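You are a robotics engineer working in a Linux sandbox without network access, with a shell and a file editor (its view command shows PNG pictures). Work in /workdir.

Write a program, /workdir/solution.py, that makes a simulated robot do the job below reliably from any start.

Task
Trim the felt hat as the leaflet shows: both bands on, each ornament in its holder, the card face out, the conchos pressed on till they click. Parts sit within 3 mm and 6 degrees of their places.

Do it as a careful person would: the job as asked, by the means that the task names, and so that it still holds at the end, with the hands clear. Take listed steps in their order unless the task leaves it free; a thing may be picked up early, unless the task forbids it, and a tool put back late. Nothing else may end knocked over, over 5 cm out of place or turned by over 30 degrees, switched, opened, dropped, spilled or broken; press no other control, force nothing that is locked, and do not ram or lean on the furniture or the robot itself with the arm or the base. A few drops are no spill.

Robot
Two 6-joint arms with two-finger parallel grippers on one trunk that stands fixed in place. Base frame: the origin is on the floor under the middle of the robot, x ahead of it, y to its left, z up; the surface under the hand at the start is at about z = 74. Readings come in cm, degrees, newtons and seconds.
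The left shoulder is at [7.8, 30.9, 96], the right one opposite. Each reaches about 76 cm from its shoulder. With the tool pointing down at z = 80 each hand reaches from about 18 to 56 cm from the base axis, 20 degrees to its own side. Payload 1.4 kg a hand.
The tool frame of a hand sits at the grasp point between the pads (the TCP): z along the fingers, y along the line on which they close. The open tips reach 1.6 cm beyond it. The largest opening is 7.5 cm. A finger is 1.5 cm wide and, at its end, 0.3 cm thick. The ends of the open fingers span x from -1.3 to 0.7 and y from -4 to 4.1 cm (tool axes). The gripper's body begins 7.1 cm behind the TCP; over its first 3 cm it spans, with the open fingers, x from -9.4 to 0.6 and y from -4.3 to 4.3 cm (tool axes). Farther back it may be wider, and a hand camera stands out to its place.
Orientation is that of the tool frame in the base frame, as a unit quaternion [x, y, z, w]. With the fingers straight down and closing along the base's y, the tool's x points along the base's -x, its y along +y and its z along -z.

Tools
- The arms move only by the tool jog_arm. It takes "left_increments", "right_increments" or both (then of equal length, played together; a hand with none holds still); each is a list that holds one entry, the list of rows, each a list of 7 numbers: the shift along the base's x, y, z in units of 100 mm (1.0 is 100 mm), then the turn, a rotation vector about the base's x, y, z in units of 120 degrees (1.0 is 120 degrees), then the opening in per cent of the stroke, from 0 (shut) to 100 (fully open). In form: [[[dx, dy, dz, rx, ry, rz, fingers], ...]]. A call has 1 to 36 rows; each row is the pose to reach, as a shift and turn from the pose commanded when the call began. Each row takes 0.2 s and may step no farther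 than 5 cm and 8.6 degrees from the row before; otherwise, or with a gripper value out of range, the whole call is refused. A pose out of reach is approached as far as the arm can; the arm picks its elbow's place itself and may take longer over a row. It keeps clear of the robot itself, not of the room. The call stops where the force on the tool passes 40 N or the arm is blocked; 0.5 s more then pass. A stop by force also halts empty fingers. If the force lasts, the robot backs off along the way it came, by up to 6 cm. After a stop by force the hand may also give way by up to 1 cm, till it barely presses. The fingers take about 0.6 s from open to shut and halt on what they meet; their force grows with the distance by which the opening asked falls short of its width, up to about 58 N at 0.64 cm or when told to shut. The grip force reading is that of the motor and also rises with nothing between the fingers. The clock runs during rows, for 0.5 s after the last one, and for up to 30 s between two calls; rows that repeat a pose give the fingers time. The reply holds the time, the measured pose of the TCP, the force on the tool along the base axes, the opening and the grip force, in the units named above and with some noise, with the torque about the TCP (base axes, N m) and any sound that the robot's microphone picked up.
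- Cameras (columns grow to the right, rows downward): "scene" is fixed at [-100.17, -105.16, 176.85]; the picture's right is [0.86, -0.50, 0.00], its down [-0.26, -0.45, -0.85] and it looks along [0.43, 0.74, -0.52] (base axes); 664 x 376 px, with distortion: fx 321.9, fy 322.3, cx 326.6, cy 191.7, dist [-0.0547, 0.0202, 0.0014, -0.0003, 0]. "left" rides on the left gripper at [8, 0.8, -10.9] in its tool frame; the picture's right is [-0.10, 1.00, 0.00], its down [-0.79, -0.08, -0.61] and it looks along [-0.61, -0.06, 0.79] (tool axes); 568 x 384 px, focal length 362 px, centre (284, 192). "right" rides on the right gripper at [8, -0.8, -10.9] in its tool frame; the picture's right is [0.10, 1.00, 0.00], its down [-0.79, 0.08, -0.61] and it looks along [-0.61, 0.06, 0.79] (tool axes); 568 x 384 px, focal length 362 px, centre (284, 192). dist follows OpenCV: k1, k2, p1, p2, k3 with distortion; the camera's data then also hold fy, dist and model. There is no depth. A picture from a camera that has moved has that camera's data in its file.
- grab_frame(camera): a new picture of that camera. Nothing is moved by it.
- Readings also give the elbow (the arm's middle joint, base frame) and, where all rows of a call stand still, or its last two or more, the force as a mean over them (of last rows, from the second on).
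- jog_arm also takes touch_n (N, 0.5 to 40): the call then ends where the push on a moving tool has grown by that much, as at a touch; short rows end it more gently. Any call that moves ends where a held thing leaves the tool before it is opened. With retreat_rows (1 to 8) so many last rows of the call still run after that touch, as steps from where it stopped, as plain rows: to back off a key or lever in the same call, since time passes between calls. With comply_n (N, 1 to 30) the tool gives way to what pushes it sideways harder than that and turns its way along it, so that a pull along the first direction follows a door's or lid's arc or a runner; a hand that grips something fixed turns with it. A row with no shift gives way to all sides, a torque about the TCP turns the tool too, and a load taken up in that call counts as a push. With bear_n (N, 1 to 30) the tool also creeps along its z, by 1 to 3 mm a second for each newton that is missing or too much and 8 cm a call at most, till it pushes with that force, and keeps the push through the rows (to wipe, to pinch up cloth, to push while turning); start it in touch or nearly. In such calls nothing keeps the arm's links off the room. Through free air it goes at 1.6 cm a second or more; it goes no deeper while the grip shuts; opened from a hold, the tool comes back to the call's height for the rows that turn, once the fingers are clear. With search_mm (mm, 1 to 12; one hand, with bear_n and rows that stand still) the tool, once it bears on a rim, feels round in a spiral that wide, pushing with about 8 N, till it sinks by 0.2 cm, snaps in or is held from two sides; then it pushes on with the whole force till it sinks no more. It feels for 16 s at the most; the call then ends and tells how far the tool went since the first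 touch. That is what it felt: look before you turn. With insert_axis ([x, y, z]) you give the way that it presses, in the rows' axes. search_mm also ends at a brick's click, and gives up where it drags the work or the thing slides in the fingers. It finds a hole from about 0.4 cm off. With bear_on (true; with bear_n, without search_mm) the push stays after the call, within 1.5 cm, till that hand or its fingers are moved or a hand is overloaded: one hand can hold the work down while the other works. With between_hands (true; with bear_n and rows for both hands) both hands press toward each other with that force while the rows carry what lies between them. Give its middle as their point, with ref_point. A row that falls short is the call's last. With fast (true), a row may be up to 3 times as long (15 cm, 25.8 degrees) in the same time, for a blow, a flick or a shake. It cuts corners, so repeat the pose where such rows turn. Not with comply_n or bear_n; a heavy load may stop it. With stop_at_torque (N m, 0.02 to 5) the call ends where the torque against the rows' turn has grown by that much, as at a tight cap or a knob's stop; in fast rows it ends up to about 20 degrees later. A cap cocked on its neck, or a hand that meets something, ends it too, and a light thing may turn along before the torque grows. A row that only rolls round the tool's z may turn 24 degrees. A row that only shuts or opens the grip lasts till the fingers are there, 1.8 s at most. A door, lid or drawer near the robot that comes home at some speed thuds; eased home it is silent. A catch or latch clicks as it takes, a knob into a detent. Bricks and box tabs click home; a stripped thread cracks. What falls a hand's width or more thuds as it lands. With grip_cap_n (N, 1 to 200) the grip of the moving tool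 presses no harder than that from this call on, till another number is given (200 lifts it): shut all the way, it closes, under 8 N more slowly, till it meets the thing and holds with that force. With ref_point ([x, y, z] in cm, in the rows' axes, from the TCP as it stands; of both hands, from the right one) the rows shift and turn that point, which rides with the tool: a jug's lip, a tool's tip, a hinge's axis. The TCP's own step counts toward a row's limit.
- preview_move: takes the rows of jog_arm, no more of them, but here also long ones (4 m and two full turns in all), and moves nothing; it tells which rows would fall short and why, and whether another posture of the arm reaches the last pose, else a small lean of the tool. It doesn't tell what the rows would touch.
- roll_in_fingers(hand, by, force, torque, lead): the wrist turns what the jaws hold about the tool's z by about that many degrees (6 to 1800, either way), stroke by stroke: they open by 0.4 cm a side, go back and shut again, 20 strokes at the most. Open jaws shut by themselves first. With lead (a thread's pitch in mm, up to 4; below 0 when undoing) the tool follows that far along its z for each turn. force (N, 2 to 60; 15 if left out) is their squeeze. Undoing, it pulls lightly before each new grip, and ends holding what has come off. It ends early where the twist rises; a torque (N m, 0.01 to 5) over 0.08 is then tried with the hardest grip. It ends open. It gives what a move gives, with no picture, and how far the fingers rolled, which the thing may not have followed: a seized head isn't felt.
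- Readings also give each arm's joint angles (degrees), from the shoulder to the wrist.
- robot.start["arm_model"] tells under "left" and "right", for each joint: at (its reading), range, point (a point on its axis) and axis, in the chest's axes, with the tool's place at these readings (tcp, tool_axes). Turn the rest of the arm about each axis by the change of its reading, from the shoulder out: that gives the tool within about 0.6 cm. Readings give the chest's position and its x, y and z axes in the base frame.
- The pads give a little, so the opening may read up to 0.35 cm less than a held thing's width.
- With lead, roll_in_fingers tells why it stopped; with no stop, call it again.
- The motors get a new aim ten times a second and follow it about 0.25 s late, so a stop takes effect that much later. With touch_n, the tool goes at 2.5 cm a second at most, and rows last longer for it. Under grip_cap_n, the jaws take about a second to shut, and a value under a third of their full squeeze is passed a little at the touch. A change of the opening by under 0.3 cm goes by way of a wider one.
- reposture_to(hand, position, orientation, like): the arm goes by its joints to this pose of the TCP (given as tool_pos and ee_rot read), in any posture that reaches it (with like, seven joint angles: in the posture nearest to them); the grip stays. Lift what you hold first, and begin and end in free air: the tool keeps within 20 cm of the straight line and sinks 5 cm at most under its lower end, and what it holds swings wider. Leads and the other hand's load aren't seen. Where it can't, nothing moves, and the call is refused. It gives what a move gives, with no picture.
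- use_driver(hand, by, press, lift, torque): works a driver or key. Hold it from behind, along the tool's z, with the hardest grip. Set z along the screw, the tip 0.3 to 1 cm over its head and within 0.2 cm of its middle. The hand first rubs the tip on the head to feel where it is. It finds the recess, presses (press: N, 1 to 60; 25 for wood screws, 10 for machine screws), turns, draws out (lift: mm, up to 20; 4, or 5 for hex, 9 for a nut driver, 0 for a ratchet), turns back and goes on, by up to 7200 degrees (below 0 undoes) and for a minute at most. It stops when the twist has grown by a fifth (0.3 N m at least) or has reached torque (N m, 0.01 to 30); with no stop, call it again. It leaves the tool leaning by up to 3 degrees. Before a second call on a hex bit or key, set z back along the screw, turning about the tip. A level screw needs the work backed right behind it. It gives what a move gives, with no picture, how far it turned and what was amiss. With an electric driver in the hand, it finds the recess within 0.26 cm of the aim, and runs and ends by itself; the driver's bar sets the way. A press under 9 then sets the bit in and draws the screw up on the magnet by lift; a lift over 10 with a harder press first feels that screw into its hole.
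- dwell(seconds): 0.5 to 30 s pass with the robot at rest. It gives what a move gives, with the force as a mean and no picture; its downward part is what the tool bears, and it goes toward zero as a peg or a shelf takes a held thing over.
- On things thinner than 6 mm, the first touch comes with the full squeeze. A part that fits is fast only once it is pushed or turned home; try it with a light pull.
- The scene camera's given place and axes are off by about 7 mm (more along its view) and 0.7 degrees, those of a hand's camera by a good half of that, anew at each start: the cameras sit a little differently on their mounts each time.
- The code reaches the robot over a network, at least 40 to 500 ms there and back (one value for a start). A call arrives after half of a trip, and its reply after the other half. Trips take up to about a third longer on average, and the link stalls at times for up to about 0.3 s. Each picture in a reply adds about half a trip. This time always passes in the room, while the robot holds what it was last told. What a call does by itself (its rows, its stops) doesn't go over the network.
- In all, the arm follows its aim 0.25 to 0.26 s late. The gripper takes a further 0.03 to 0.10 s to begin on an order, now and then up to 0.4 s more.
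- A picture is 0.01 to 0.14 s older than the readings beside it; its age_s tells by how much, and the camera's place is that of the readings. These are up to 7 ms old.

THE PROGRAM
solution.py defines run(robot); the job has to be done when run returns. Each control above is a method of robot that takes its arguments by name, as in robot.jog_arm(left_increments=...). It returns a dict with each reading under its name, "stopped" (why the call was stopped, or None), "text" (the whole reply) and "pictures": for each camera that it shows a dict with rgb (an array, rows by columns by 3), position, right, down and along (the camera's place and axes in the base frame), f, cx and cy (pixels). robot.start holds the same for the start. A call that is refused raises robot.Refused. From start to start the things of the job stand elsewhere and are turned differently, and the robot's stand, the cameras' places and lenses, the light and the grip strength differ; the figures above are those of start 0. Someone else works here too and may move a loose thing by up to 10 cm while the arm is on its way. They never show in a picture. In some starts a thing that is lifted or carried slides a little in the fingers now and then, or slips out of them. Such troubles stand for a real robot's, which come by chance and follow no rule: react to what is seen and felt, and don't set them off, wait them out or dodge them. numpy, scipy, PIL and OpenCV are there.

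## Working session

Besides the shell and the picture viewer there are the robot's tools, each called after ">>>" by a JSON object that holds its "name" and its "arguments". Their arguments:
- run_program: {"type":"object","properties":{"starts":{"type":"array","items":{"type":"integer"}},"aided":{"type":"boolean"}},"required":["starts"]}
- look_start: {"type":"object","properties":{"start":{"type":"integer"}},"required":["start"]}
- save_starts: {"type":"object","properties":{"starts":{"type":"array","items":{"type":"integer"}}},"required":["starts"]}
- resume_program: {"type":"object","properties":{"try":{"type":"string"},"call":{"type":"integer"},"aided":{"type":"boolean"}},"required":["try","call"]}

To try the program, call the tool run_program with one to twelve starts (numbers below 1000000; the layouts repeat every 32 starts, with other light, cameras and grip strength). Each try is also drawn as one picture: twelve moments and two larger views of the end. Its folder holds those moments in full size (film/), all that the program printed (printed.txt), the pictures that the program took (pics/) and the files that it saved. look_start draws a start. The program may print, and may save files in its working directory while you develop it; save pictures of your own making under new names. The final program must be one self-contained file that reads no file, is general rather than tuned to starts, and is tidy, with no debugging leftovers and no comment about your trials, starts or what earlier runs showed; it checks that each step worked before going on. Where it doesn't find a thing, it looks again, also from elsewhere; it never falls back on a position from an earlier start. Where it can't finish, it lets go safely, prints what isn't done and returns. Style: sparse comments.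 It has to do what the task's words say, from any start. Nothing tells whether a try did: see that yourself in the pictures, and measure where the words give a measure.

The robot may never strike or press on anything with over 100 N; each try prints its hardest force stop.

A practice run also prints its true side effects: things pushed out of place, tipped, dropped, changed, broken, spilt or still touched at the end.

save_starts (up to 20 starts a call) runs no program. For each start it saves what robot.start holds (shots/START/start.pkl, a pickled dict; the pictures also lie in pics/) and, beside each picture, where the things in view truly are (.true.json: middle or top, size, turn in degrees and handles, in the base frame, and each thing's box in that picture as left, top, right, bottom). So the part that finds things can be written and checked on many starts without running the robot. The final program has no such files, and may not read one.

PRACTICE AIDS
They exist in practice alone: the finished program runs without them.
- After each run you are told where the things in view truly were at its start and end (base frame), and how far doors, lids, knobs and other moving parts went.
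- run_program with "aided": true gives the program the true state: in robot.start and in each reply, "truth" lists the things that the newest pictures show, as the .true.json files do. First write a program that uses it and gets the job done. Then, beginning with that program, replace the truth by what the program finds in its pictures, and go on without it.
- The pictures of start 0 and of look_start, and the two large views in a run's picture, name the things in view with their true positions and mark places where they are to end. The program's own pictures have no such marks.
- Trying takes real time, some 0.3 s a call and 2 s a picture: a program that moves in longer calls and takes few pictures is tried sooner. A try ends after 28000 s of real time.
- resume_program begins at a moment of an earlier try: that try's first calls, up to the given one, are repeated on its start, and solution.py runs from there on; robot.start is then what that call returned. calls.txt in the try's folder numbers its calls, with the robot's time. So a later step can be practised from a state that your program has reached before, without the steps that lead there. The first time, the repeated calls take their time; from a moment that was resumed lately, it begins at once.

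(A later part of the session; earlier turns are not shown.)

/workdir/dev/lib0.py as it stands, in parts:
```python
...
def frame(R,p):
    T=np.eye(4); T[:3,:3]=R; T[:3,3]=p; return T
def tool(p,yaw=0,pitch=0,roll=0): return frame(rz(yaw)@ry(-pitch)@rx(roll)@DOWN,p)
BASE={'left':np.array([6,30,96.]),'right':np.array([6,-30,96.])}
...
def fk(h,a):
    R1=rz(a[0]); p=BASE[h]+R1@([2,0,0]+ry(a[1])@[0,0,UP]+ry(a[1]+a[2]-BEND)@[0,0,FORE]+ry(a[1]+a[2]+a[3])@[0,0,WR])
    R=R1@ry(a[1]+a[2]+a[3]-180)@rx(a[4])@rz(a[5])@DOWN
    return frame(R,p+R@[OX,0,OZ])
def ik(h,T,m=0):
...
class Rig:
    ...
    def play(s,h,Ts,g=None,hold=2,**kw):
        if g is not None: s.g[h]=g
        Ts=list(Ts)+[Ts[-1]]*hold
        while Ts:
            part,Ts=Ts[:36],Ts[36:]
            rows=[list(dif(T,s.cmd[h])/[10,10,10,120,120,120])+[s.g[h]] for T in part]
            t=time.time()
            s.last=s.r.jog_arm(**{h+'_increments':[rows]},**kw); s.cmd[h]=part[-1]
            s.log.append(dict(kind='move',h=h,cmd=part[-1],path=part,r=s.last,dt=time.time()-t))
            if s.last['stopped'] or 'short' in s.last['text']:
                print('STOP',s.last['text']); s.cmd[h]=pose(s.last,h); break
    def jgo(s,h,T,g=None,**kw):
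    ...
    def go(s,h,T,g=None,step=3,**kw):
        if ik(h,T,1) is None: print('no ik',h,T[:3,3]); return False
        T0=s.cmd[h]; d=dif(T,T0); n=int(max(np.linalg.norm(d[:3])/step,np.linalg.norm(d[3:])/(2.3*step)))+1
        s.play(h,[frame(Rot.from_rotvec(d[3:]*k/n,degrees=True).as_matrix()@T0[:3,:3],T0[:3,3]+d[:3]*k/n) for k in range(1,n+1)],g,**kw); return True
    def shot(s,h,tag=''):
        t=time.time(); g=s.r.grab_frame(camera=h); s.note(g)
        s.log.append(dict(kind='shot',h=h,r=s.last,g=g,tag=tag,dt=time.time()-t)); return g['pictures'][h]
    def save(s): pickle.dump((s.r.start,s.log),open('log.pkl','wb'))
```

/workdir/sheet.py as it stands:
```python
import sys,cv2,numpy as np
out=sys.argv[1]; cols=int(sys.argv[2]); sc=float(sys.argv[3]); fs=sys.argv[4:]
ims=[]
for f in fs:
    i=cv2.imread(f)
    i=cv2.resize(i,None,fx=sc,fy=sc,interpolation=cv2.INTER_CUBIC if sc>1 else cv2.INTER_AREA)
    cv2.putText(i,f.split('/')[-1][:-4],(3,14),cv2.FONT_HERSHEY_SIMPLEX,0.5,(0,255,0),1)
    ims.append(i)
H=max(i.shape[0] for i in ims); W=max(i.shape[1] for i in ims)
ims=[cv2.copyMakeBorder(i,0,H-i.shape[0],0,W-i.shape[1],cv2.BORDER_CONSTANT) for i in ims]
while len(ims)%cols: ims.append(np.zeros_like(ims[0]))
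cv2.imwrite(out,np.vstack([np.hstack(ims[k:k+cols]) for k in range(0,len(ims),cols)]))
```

```bash
cd /workdir; cat > dev/e2.py <<'EOF'
def run(robot):
    a=Rig(robot); tr=a.truth; t0=time.time()
    hat=np.array(tr['western felt hat']['centre']); x,y,_=hat
    def view(h,p,yaw=0,pitch=0,roll=0,tag=''):
        if a.go(h,tool(p,yaw,pitch,roll)): a.shot(h,tag)
    if x>48:
        a.go('right',tool((x+2,y-13.5,92),0,10),0); a.go('right',tool((x+2,y-13.5,80),0,10))
        a.go('right',tool((x+2,y-13.5,74),0,10),touch_n=6,step=0.5,hold=0)
        T=a.cmd['right'].copy(); T[2,3]-=0.6; a.go('right',T)
        for d in [(-6,0),(-5,0.5),(-5,1.5),(-4,2)]:
            T=T.copy(); T[:2,3]+=d; a.go('right',T,step=0.5); a.shot('right'); print(tr['western felt hat'])
        T=T.copy(); T[2,3]+=14; a.go('right',T); a.shot('right'); print(tr['western felt hat'])
    elif x<37:
        for yy in (-28.5,):
            view('right',(50,yy,90),0,15); view('right',(52,yy,88),0,10); view('right',(49,yy,85),0,22);view('right',(49,yy-3,86),15,22)
        a.go('right',tool((40,-30,97)))
        a.go('left',tool((33,5,100),0),100)
        for yaw in (0,-60,90):
            a.go('left',tool((33,5,100),yaw))
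            a.go('right',tool((33,-13,102),90,55)); a.shot('right','fing')
        a.go('left',tool((33,5,100),0),0); a.shot('right','fing')
        a.go('right',tool((31,-17,106),90,55)); a.shot('right','fing')
        a.go('left',tool((33,5,100),90),0); a.shot('right','fing')
        a.go('left',tool((33,5,100),-60),0); a.shot('right','fing')
    else:
        h='right'; rng=np.random.default_rng(0)
        T=tool((36,-20,90),60); a.go(h,T); q=ik(h,T)
        for j in range(6):
            for sgn in (1,-1):
                for k in range(11):
                    q=q.copy(); q[j]+=sgn*0.25; a.play(h,[fk(h,q)],hold=0); a.log[-1]['tag']=('step',j,sgn)
        for k in range(8):
            T=tool(np.array((36,-20,90))+rng.uniform(-1,1,3),60); q=ik(h,T)
            amp=np.array([0.5,1.3,1.2,1.1,1.0,1.0])
            a.play(h,[fk(h,q+amp*f) for f in ([1.6,1.6,-1.45,-1.45,1.3,1.3,-1.15,-1.15,1,1,-.85,-.85,.7,.7,0] if k%2 else [2,-1.8,1.6,-1.4,1.2,-1,.8,-.6,0])],hold=1); a.log[-1]['tag']=('dither',k%2)
    a.save(); print('real',time.time()-t0)
EOF
sed -i "s/print('STOP',s.last\['text'\])/print('STOP',s.last['text'].splitlines()[-1])/" dev/lib0.py
cat dev/lib0.py dev/e2.py > solution.py
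```

```text
(no output)
```

>>> {"name": "run_program", "arguments": {"starts": [1,2,3], "aided": true}}

```text
start 1: the program ran to its end; ended at 26 s after 14 calls; force stops 0; side effects: none; picture: runs/007_start1/film.png
truly, at the start (base frame, cm): western felt hat middle [48.3, -8.0, 79.6], turned -88.0 degrees; leather hat band middle [39.1, 24.5, 76.2], turned -95.0 degrees; turquoise bead hat band middle [35.9, -41.9, 76.0], turned -85.0 degrees; barred pheasant feather middle [54.7, 26.1, 82.6], turned -95.0 degrees; teal feather middle [53.8, 14.6, 82.0], turned -95.0 degrees; dried button flower middle [54.2, 20.4, 80.3], turned -95.0 degrees; heart hat pick middle [52.0, -37.3, 78.5], turned -85.0 degrees; daisy hat pick middle [52.5, -43.1, 78.6], turned -85.0 degrees; small playing card middle [51.2, -31.7, 77.8], turned -85.0 degrees; silver concho middle [58.6, 21.1, 74.9], turned 80.0 degrees; hat pick board middle [40.3, -41.5, 75.5], turned -85.0 degrees; feather board middle [42.8, 24.5, 75.9], turned -95.0 degrees
truly, at the end (base frame, cm): western felt hat middle [39.0, -4.3, 79.6], turned -115.0 degrees; leather hat band middle [39.1, 24.5, 76.2], turned -95.0 degrees; turquoise bead hat band middle [35.9, -41.9, 76.0], turned -85.0 degrees; teal feather middle [53.8, 14.6, 82.0], turned -95.0 degrees; heart hat pick middle [52.0, -37.3, 78.5], turned -85.0 degrees; small playing card middle [51.2, -31.7, 77.8], turned -85.0 degrees; silver concho middle [75.4, 17.1, 74.5], turned -26.0 degrees; silver concho middle [70.9, 23.3, 74.5], turned -146.0 degrees; hat pick board middle [40.3, -41.5, 75.5], turned -85.0 degrees; feather board middle [42.8, 24.5, 75.9], turned -95.0 degrees
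{'name': 'western felt hat', 'centre': [47.8, -7.9, 79.6], 'size': [32.2, 29.4, 11.2], 'yaw': -90.0, 'tilt': 0, 'foot_top_z': [74.0, 85.2]}
{'name': 'western felt hat', 'centre': [45.3, -7.3, 79.6], 'size': [32.2, 29.4, 11.2], 'yaw': -97.0, 'tilt': 0, 'foot_top_z': [74.0, 85.2]}
{'name': 'western felt hat', 'centre': [42.4, -5.7, 79.6], 'size': [32.2, 29.4, 11.2], 'yaw': -104.0, 'tilt': 0, 'foot_top_z': [74.0, 85.2]}
{'name': 'western felt hat', 'centre': [40.2, -3.9, 79.6], 'size': [32.2, 29.4, 11.2], 'yaw': -109.0, 'tilt': 0, 'foot_top_z': [74.0, 85.2]}
{'name': 'western felt hat', 'centre': [39.0, -4.3, 79.6], 'size': [32.2, 29.4, 11.2], 'yaw': -115.0, 'tilt': 0, 'foot_top_z': [74.0, 85.2]}
real 33.17180800437927

start 2: the program crashed; ended at 139 s after 134 calls; force stops 0; side effects: none; picture: runs/007_start2/film.png
truly, at the start (base frame, cm): western felt hat middle [42.5, -9.0, 79.6], turned -90.0 degrees; leather hat band middle [33.8, 21.5, 76.2], turned -92.0 degrees; turquoise bead hat band middle [31.8, -40.7, 76.0], turned -94.0 degrees; barred pheasant feather middle [49.3, 24.2, 82.6], turned -92.0 degrees; teal feather middle [49.2, 12.6, 82.0], turned -92.0 degrees; red feather middle [49.5, 30.0, 81.4], turned -92.0 degrees; dried button flower middle [49.1, 18.4, 80.3], turned -92.0 degrees; star hat pick middle [47.7, -50.2, 78.7], turned -93.0 degrees; heart hat pick middle [48.5, -38.7, 78.5], turned -94.0 degrees; daisy hat pick middle [48.1, -44.4, 78.6], turned -93.0 degrees; small playing card middle [48.5, -33.0, 77.8], turned -94.0 degrees; silver concho middle [41.4, 43.2, 74.5], turned 119.0 degrees; silver concho middle [46.2, 26.2, 75.3], turned -156.0 degrees; silver concho middle [50.6, 43.9, 74.5], turned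 -151.0 degrees; hat pick board middle [36.3, -41.0, 75.5], turned -94.0 degrees; feather board middle [37.5, 21.8, 75.9], turned -92.0 degrees
truly, at the end (base frame, cm): western felt hat middle [35.6, -9.5, 79.6], turned -90.0 degrees; leather hat band middle [33.8, 21.5, 76.2], turned -92.0 degrees; turquoise bead hat band middle [31.8, -40.7, 76.0], turned -94.0 degrees; barred pheasant feather middle [49.3, 24.2, 82.6], turned -92.0 degrees; teal feather middle [49.2, 12.6, 82.0], turned -92.0 degrees; red feather middle [49.5, 30.0, 81.4], turned -92.0 degrees; dried button flower middle [49.1, 18.4, 80.3], turned -92.0 degrees; star hat pick middle [47.7, -50.2, 78.7], turned -93.0 degrees; small playing card middle [48.5, -33.0, 77.8], turned -94.0 degrees; silver concho middle [41.4, 43.2, 74.5], turned 119.0 degrees; silver concho middle [46.2, 26.2, 75.3], turned -156.0 degrees; silver concho middle [50.6, 43.9, 74.5], turned -151.0 degrees; hat pick board middle [36.3, -41.0, 75.5], turned -94.0 degrees; feather board middle [37.5, 21.8, 75.9], turned -92.0 degrees; hat trimming leaflet middle [71.7, -6.9, 87.3], turned -87.0 degrees
Traceback (most recent call last):
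  File "solution.py", line 98, in run
    a.play(h,[fk(h,q+amp*f) for f in ([1.6,1.6,-1.45,-1.45,1.3,1.3,-1.15,-1.15,1,1,-.85,-.85,.7,.7,0] if k%2 else [2,-1.8,1.6,-1.4,1.2,-1,.8,-.6,0])],hold=1); a.log[-1]['tag']=('dither',k%2)
    ~~~~~~^^^^^^^^^^^^^^^^^^^^^^^^^^^^^^^^^^^^^^^^^^^^^^^^^^^^^^^^^^^^^^^^^^^^^^^^^^^^^^^^^^^^^^^^^^^^^^^^^^^^^^^^^^^^^^^^^^^^^^^^^^^^^^^^^^^^^^^^^^^^^^^^^^^
  File "solution.py", line 46, in play
    s.last=s.r.jog_arm(**{h+'_increments':[rows]},**kw); s.cmd[h]=part[-1]
           ~~~~~~~~~~~^^^^^^^^^^^^^^^^^^^^^^^^^^^^^^^^^
Refused: row 2 steps farther than a row can; nothing moved

start 3: the program ran to its end; ended at 21 s after 20 calls; force stops 0; side effects: none; picture: runs/007_start3/film.png
truly, at the start (base frame, cm): western felt hat middle [36.2, -14.2, 79.6], turned -90.0 degrees; leather hat band middle [27.2, 17.4, 76.2], turned -95.0 degrees; turquoise bead hat band middle [27.5, -47.3, 76.0], turned -81.0 degrees; barred pheasant feather middle [42.8, 19.3, 82.6], turned -95.0 degrees; teal feather middle [42.1, 7.7, 82.0], turned -95.0 degrees; red feather middle [43.3, 25.1, 81.4], turned -95.0 degrees; dried button flower middle [42.4, 13.5, 80.3], turned -95.0 degrees; heart hat pick middle [43.3, -41.7, 78.5], turned -81.0 degrees; daisy hat pick middle [44.2, -47.4, 78.6], turned -81.0 degrees; small playing card middle [42.1, -36.2, 77.8], turned -81.0 degrees; silver concho middle [53.3, 19.1, 74.5], turned 161.0 degrees; silver concho middle [49.7, 8.8, 74.5], turned 60.0 degrees; hat pick board middle [32.0, -46.6, 75.5], turned -81.0 degrees; hat trimming leaflet middle [64.5, -13.6, 87.3], turned -87.0 degrees; feather board middle [31.0, 17.5, 75.9], turned -95.0 degrees
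truly, at the end (base frame, cm): western felt hat middle [36.2, -14.2, 79.6], turned -90.0 degrees; leather hat band middle [27.2, 17.4, 76.2], turned -95.0 degrees; turquoise bead hat band middle [27.5, -47.3, 76.0], turned -81.0 degrees; barred pheasant feather middle [42.8, 19.3, 82.6], turned -95.0 degrees; teal feather middle [42.1, 7.7, 82.0], turned -95.0 degrees; red feather middle [43.3, 25.1, 81.4], turned -95.0 degrees; dried button flower middle [42.4, 13.5, 80.3], turned -95.0 degrees; small playing card middle [42.1, -36.2, 77.8], turned -81.0 degrees; silver concho middle [53.3, 19.1, 74.5], turned 161.0 degrees; silver concho middle [49.7, 8.8, 74.5], turned 60.0 degrees; feather board middle [31.0, 17.5, 75.9], turned -95.0 degrees; hat trimming leaflet middle [64.5, -13.6, 87.3], turned -87.0 degrees; hat pick board middle [32.0, -46.6, 75.5], turned -81.0 degrees
no ik left [ 33.   5. 100.]
no ik left [ 33.   5. 100.]
no ik left [ 33.   5. 100.]
no ik left [ 33.   5. 100.]
no ik left [ 33.   5. 100.]
no ik left [ 33.   5. 100.]
no ik left [ 33.   5. 100.]
real 30.51349663734436
```

```bash
cd /workdir; ls runs/007_start2/film runs/007_start3/pics/*.png; python3 -c "
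import cv2,glob,numpy as np
fs=sorted(glob.glob('runs/007_start2/film/*'))[:12]
ims=[cv2.imread(f) for f in fs]; print(ims[0].shape)
h,w=ims[0].shape[:2]
ims=[cv2.resize(i[int(h*.3):int(h*.9),int(w*.5):int(w*.9)],None,fx=1.5,fy=1.5) for i in ims]
cv2.imwrite('tmp/a.png',np.vstack([np.hstack(ims[k:k+4]) for k in (0,4)]))
"; python3 sheet.py tmp/b.png 2 1.3 $(ls runs/007_start3/pics/*_right.png | grep -v 000_ | head -4)
```

```text
runs/007_start3/pics/000_left.png
runs/007_start3/pics/000_right.png
runs/007_start3/pics/000_scene.png
runs/007_start3/pics/002_right.png
runs/007_start3/pics/004_right.png
runs/007_start3/pics/007_right.png
runs/007_start3/pics/009_right.png
runs/007_start3/pics/013_right.png
runs/007_start3/pics/015_right.png
runs/007_start3/pics/017_right.png
runs/007_start3/pics/018_right.png
runs/007_start3/pics/021_right.png
runs/007_start3/pics/022_right.png
runs/007_start3/pics/023_right.png

runs/007_start2/film:
00_0s.png
01_11s.png
02_24s.png
03_42s.png
04_54s.png
05_66s.png
06_76s.png
07_87s.png
08_99s.png
09_118s.png
10_132s.png
11_139s.png
(400, 640, 3)
```

View /workdir/tmp/a.png

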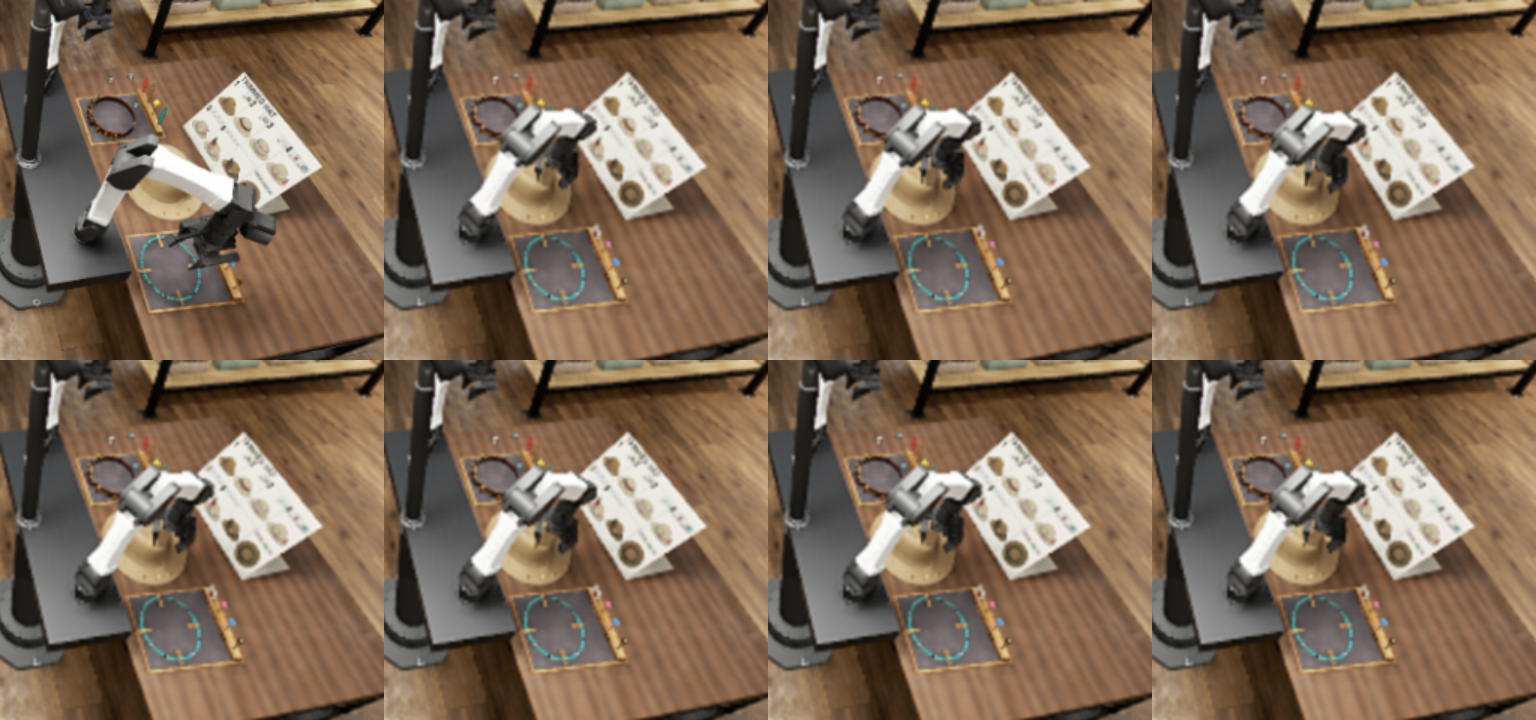

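View /workdir/tmp/b.png

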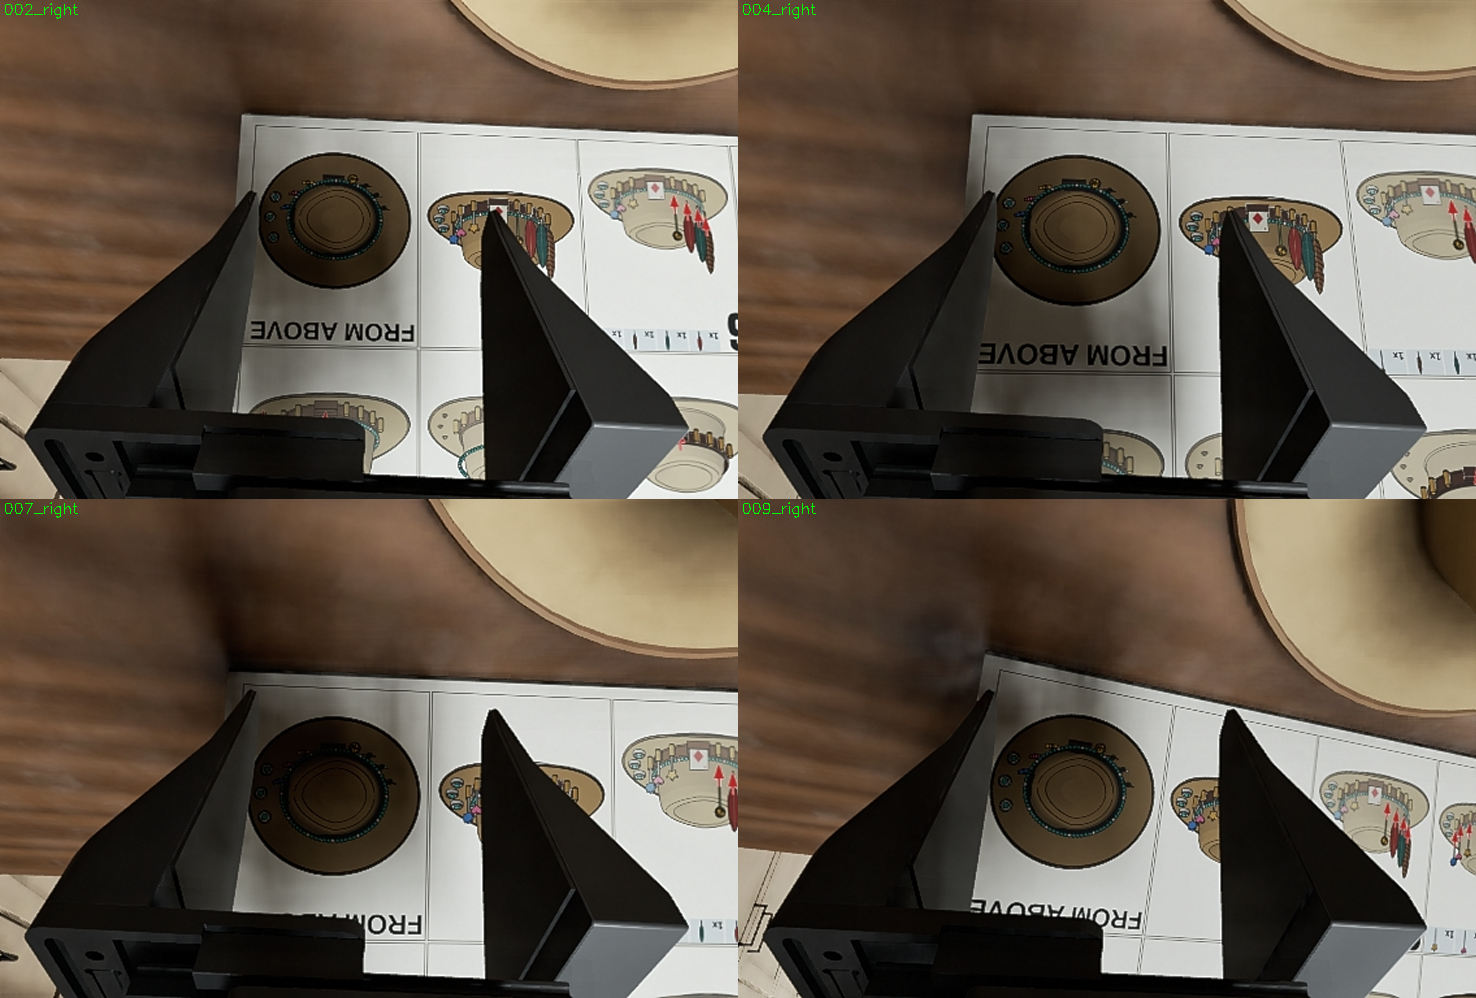

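```bash
cd /workdir; cat > dev/leaf.py <<'EOF'
import cv2,numpy as np,glob
fs=['runs/007_start3/pics/007_right.png','runs/007_start3/pics/002_right.png','runs/007_start3/pics/004_right.png','runs/007_start3/pics/009_right.png','runs/005_start3/pics/020_right.png','runs/005_start3/pics/003_right.png','runs/004_start3/pics/002_right.png']
def norm(i):
    f=i.astype(np.float32)+4; l=cv2.GaussianBlur(f.mean(2),(0,0),8)[...,None]; return f/l
ims=[norm(cv2.imread(f)[::-1,::-1].copy()) for f in fs]
up=lambda n: cv2.resize(np.clip(n*110,0,255).astype(np.uint8),None,fx=3,fy=3,interpolation=cv2.INTER_CUBIC)
U=[up(i) for i in ims]
sift=cv2.SIFT_create(contrastThreshold=0.02)
cx,cy=(568-258)*3,(384-229)*3
ref=U[0][cy-300:cy+300,cx-300:cx+300]
k0,d0=sift.detectAndCompute(ref,None)
acc=[];W=[]
for u in U:
    k,d=sift.detectAndCompute(u,None)
    m=[a for a,b in cv2.BFMatcher().knnMatch(d0,d,2) if a.distance<0.8*b.distance]
    H,inl=cv2.findHomography(np.float32([k[a.trainIdx].pt for a in m]),np.float32([k0[a.queryIdx].pt for a in m]),cv2.RANSAC,2)
    w=cv2.warpPerspective(u,H,(600,600),flags=cv2.INTER_CUBIC)
    mask=np.zeros((600,600),np.uint8); cv2.circle(mask,(300,310),160,255,-1)
    try:
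        c,H2=cv2.findTransformECC(cv2.cvtColor(ref,6),cv2.cvtColor(w,6),np.eye(3,dtype=np.float32),cv2.MOTION_HOMOGRAPHY,(3,100,1e-6),mask,3)
        w=cv2.warpPerspective(w,H2,(600,600),flags=cv2.INTER_CUBIC|cv2.WARP_INVERSE_MAP); print(inl.sum(),c)
        if c>0.8: acc.append(w.astype(np.float32))
    except Exception as e: print('x')
A=np.mean(acc,0); A=np.clip(A+1.2*(A-cv2.GaussianBlur(A,(0,0),3)),0,255).astype(np.uint8)
# rectify by the brim ellipse and the studs
cv2.imwrite('tmp/a.png',cv2.resize(A[80:520,80:520],None,fx=3,fy=3,interpolation=cv2.INTER_CUBIC))
EOF
python3 dev/leaf.py
```

```text
1666 0.9999999797670203
83 0.8942548888204092
133 0.9123318257512167
94 0.8979704537224902
53 0.7167969676985403
78 0.8046212742225196
10 0.5050800916531503
```

View /workdir/tmp/a.png

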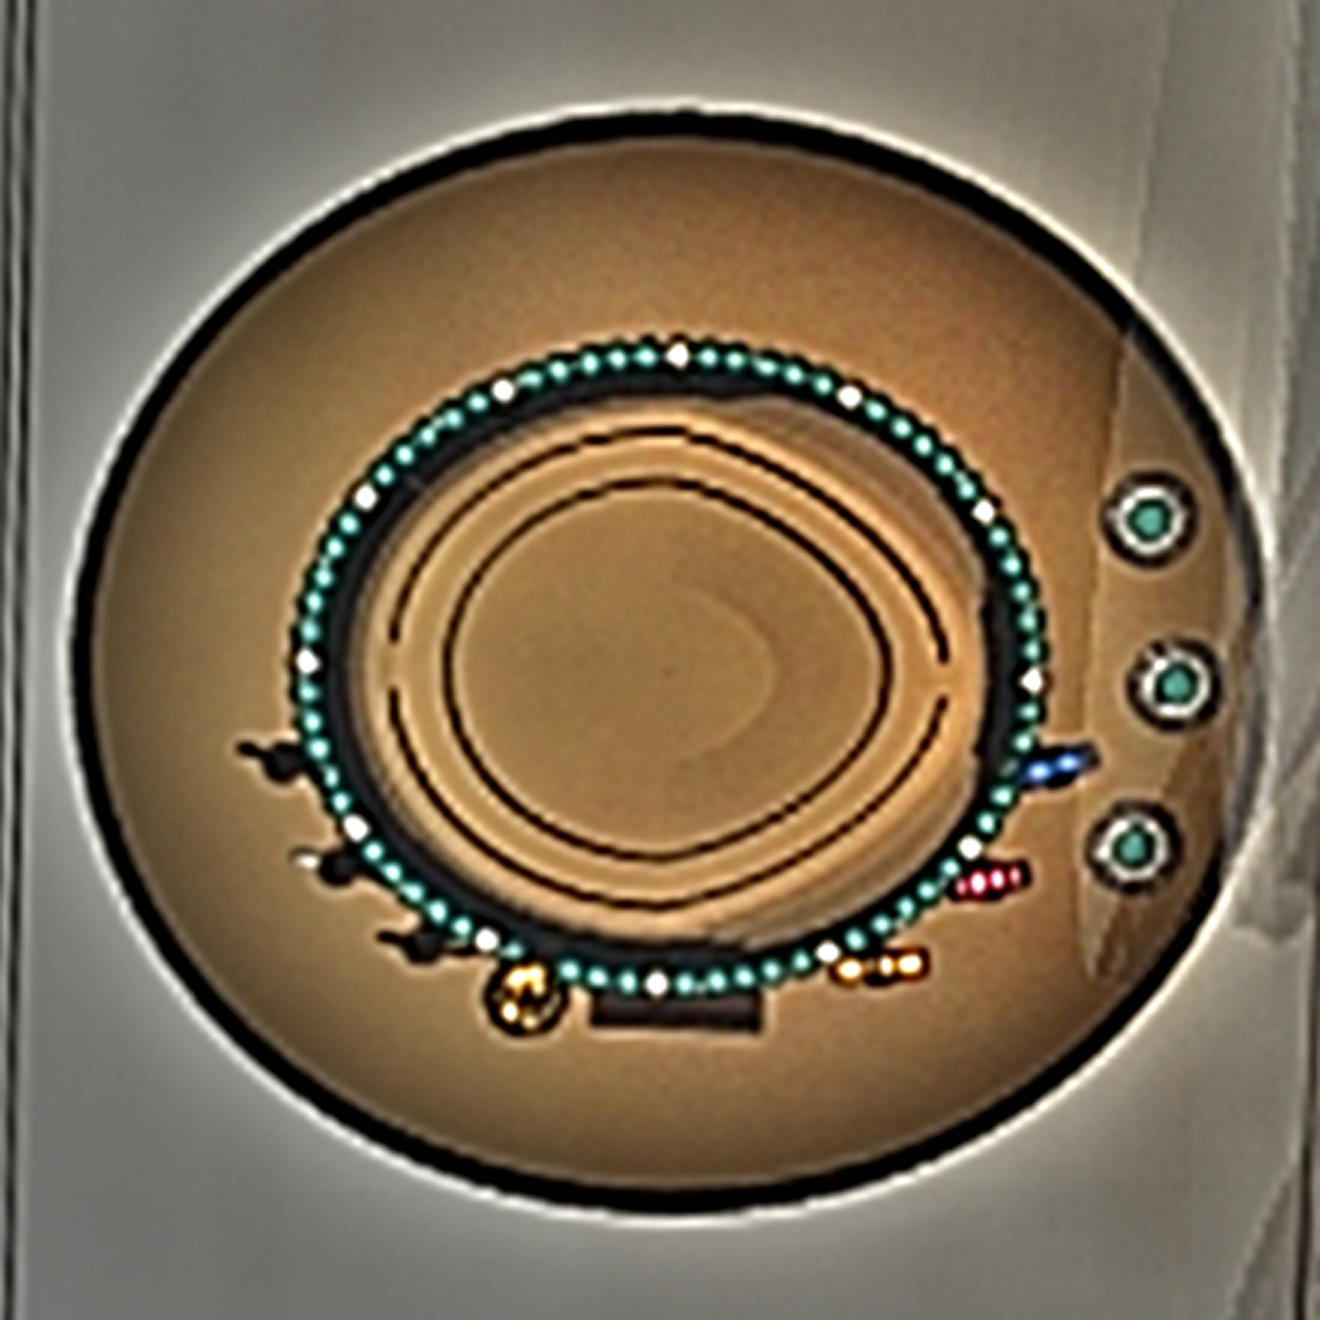

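```bash
cd /workdir
cat > dev/ba.py <<'EOF'
import sys,pickle,itertools; sys.path.insert(0,'/workdir/dev')
from lib0 import *
from scipy.optimize import least_squares
from scipy.sparse import lil_matrix
def campose(p):
    return frame(Rot.from_matrix(np.array([p['right'],p['down'],p['along']]).T).as_matrix(),p['position'])
def tracks(shots):
    sift=cv2.SIFT_create(contrastThreshold=0.015,edgeThreshold=12)
    F=[]
    for h in BASE:
        S=[e for e in shots if e['h']==h]
        if not S: continue
        G=np.array([cv2.cvtColor(e['g']['pictures'][h]['rgb'],7) for e in S])
        m=(np.percentile(G,85,axis=0)<75).astype(np.uint8); m[:130]=0
        m=cv2.morphologyEx(m,cv2.MORPH_OPEN,np.ones((3,3),np.uint8)); m[310:]=1
        m=cv2.dilate(m,np.ones((13,13),np.uint8))
        for e,g in zip(S,G):
            u=cv2.resize(g,None,fx=2,fy=2,interpolation=cv2.INTER_CUBIC)
            k,d=sift.detectAndCompute(u,cv2.resize(1-m,None,fx=2,fy=2,interpolation=0))
            e['kp']=(np.array([p.pt for p in k])-0.25+0.5)/2; e['de']=np.sqrt(d/d.sum(1,keepdims=True))
    par={}
    def find(x):
        while par.setdefault(x,x)!=x: x=par[x]
        return x
    K=np.array([[361.8,0,284],[0,361.8,192],[0,0,1]])
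    def ground(e):
        C=campose(e['g']['pictures'][e['h']]); d=np.c_[(e['kp']-[284,192])/361.8,np.ones(len(e['kp']))]@C[:3,:3].T
        return C[:3,3]+d*((77-C[2,3])/np.minimum(d[:,2],-0.05))[:,None]
    for e in shots: e['gp']=ground(e)
    for i,j in itertools.combinations(range(len(shots)),2):
        a,b=shots[i],shots[j]
        D=2-2*a['de']@b['de'].T; D[np.linalg.norm(a['gp'][:,None]-b['gp'][None],axis=2)>14]=9
        o=np.argsort(D,1)[:,:2]; r=np.arange(len(D)); ok=(D[r,o[:,0]]<0.6*D[r,o[:,1]])&(D[r,o[:,0]]<0.25)&(D.argmin(0)[o[:,0]]==r)
        if ok.sum()<14: continue
        ia,ib=r[ok],o[ok,0]
        E,inl=cv2.findEssentialMat(a['kp'][ia],b['kp'][ib],K,cv2.RANSAC,0.999,0.8)
        if inl is None or inl.sum()<12: continue
        for x,y in zip(ia[inl[:,0]>0],ib[inl[:,0]>0]): par[find((i,x))]=find((j,y))
    T={}
    for x in list(par): T.setdefault(find(x),[]).append(x)
    T=[t for t in T.values() if len(t)>=3 and len({i for i,_ in t})==len(t)]
    return [[(i,shots[i]['kp'][k]) for i,k in t] for t in T]
if __name__=='__main__':
  for s in (2,19,30):
    st,L=pickle.load(open(f'runs/006_start{s}/log.pkl','rb'))
    shots=[e for e in L if e['kind']=='shot'][:33]
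    T=tracks(shots); print(len(T),np.bincount([i for t in T for i,_ in t]))
    pickle.dump(T,open(f'tmp/tracks{s}.pkl','wb'))
EOF
time python3 dev/ba.py
```

```text
Still running in the background as job /tmp/bash_jobs.1000/52423dc3ba0b (pid 1718).
```

```bash
cat /tmp/bash_jobs.1000/52423dc3ba0b/stdout /tmp/bash_jobs.1000/52423dc3ba0b/stderr; top -bn1 | head -12
```

```text
top - 19:49:05 up 51 min,  0 users,  load average: 1.65, 1.30, 0.72
Tasks: 76 total, 2 running, 74 sleep, 0 d-sleep, 0 stopped, 0 zombie
%Cpu(s): 76.2 us,  7.1 sy,  0.0 ni, 16.7 id,  0.0 wa,  0.0 hi,  0.0 si,  0.0 st 
MiB Mem :   3987.3 total,   3394.1 free,    617.3 used,    194.0 buff/cache     
MiB Swap:      0.0 total,      0.0 free,      0.0 used.   3369.9 avail Mem 

  PID USER      PR  NI    VIRT    RES    SHR S  %CPU  %MEM     TIME+ COMMAND
 1722 agent     20   0  740792 300112  58232 R 160.6   7.4  12:21.97 python3.13
 1745 agent     20   0    8484   5548   3292 R   4.9   0.1   0:00.01 top
    1 root      10 -10   67400  12588   9564 S   0.0   0.3   0:15.88 process_a+
    2 root      20   0       0      0      0 S   0.0   0.0   0:00.00 kthreadd
    3 root      20   0       0      0      0 S   0.0   0.0   0:00.00 pool_work+
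```

```bash
kill -- -$(cat /tmp/bash_jobs.1000/52423dc3ba0b/pid); cd /workdir; python3 - <<'EOF'
s=open('dev/ba.py').read()
s=s.replace("cv2.SIFT_create(contrastThreshold=0.015,edgeThreshold=12)","cv2.SIFT_create(nfeatures=700,contrastThreshold=0.015,edgeThreshold=10,sigma=2.2)")
s=s.replace("np.linalg.norm(a['gp'][:,None]-b['gp'][None],axis=2)>14","cdist(a['gp'],b['gp'])>14").replace("from scipy.sparse","from scipy.spatial.distance import cdist\nfrom scipy.sparse")
s=s.replace("o=np.argsort(D,1)[:,:2]","o=np.argpartition(D,(0,1),1)[:,:2]")
s=s.replace("cv2.RANSAC,0.999,0.8)","cv2.RANSAC,0.99,0.8,200)").replace("for i,_ in t]))","for i,_ in t]),flush=True)")
open('dev/ba.py','w').write(s)
EOF
time timeout 200 python3 dev/ba.py
```

```text
220 [48 21 35  7 22  6 61 52 57 50 49  5 44 14  2  8 28 10 21 17  2 32 36  7 12 32 36 60 39 26  5  1]
260 [40 44 37 11 29  9 77 57 66 63 76 19 31 13  5  9 24  6  9 17  3 24 24 20 34 29 44 75 82 36  5]
282 [37 38 60  5 28  2 77 70 64 62 67  5 35 16  6 15 26 16 11 28  3 60 53 23 29 27 33 60 43 40  0 17]
real	0m43.608s
user	1m0.168s
sys	0m4.852s
```

```bash
cd /workdir; python3 -c "
import cv2,numpy as np
def c(f,x,y,w,h,s): return cv2.resize(cv2.imread('runs/006_start2/pics/'+f+'.png')[y:y+h,x:x+w],(int(w*s),int(h*s)),interpolation=cv2.INTER_CUBIC)
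a=c('040_left',20,0,400,240,4)
b=np.hstack([c('034_left',200,110,200,120,4),c('084_right',130,70,200,120,4)])
cv2.imwrite('tmp/a.png',np.vstack([a,b]))
"
```

```text
(no output)
```

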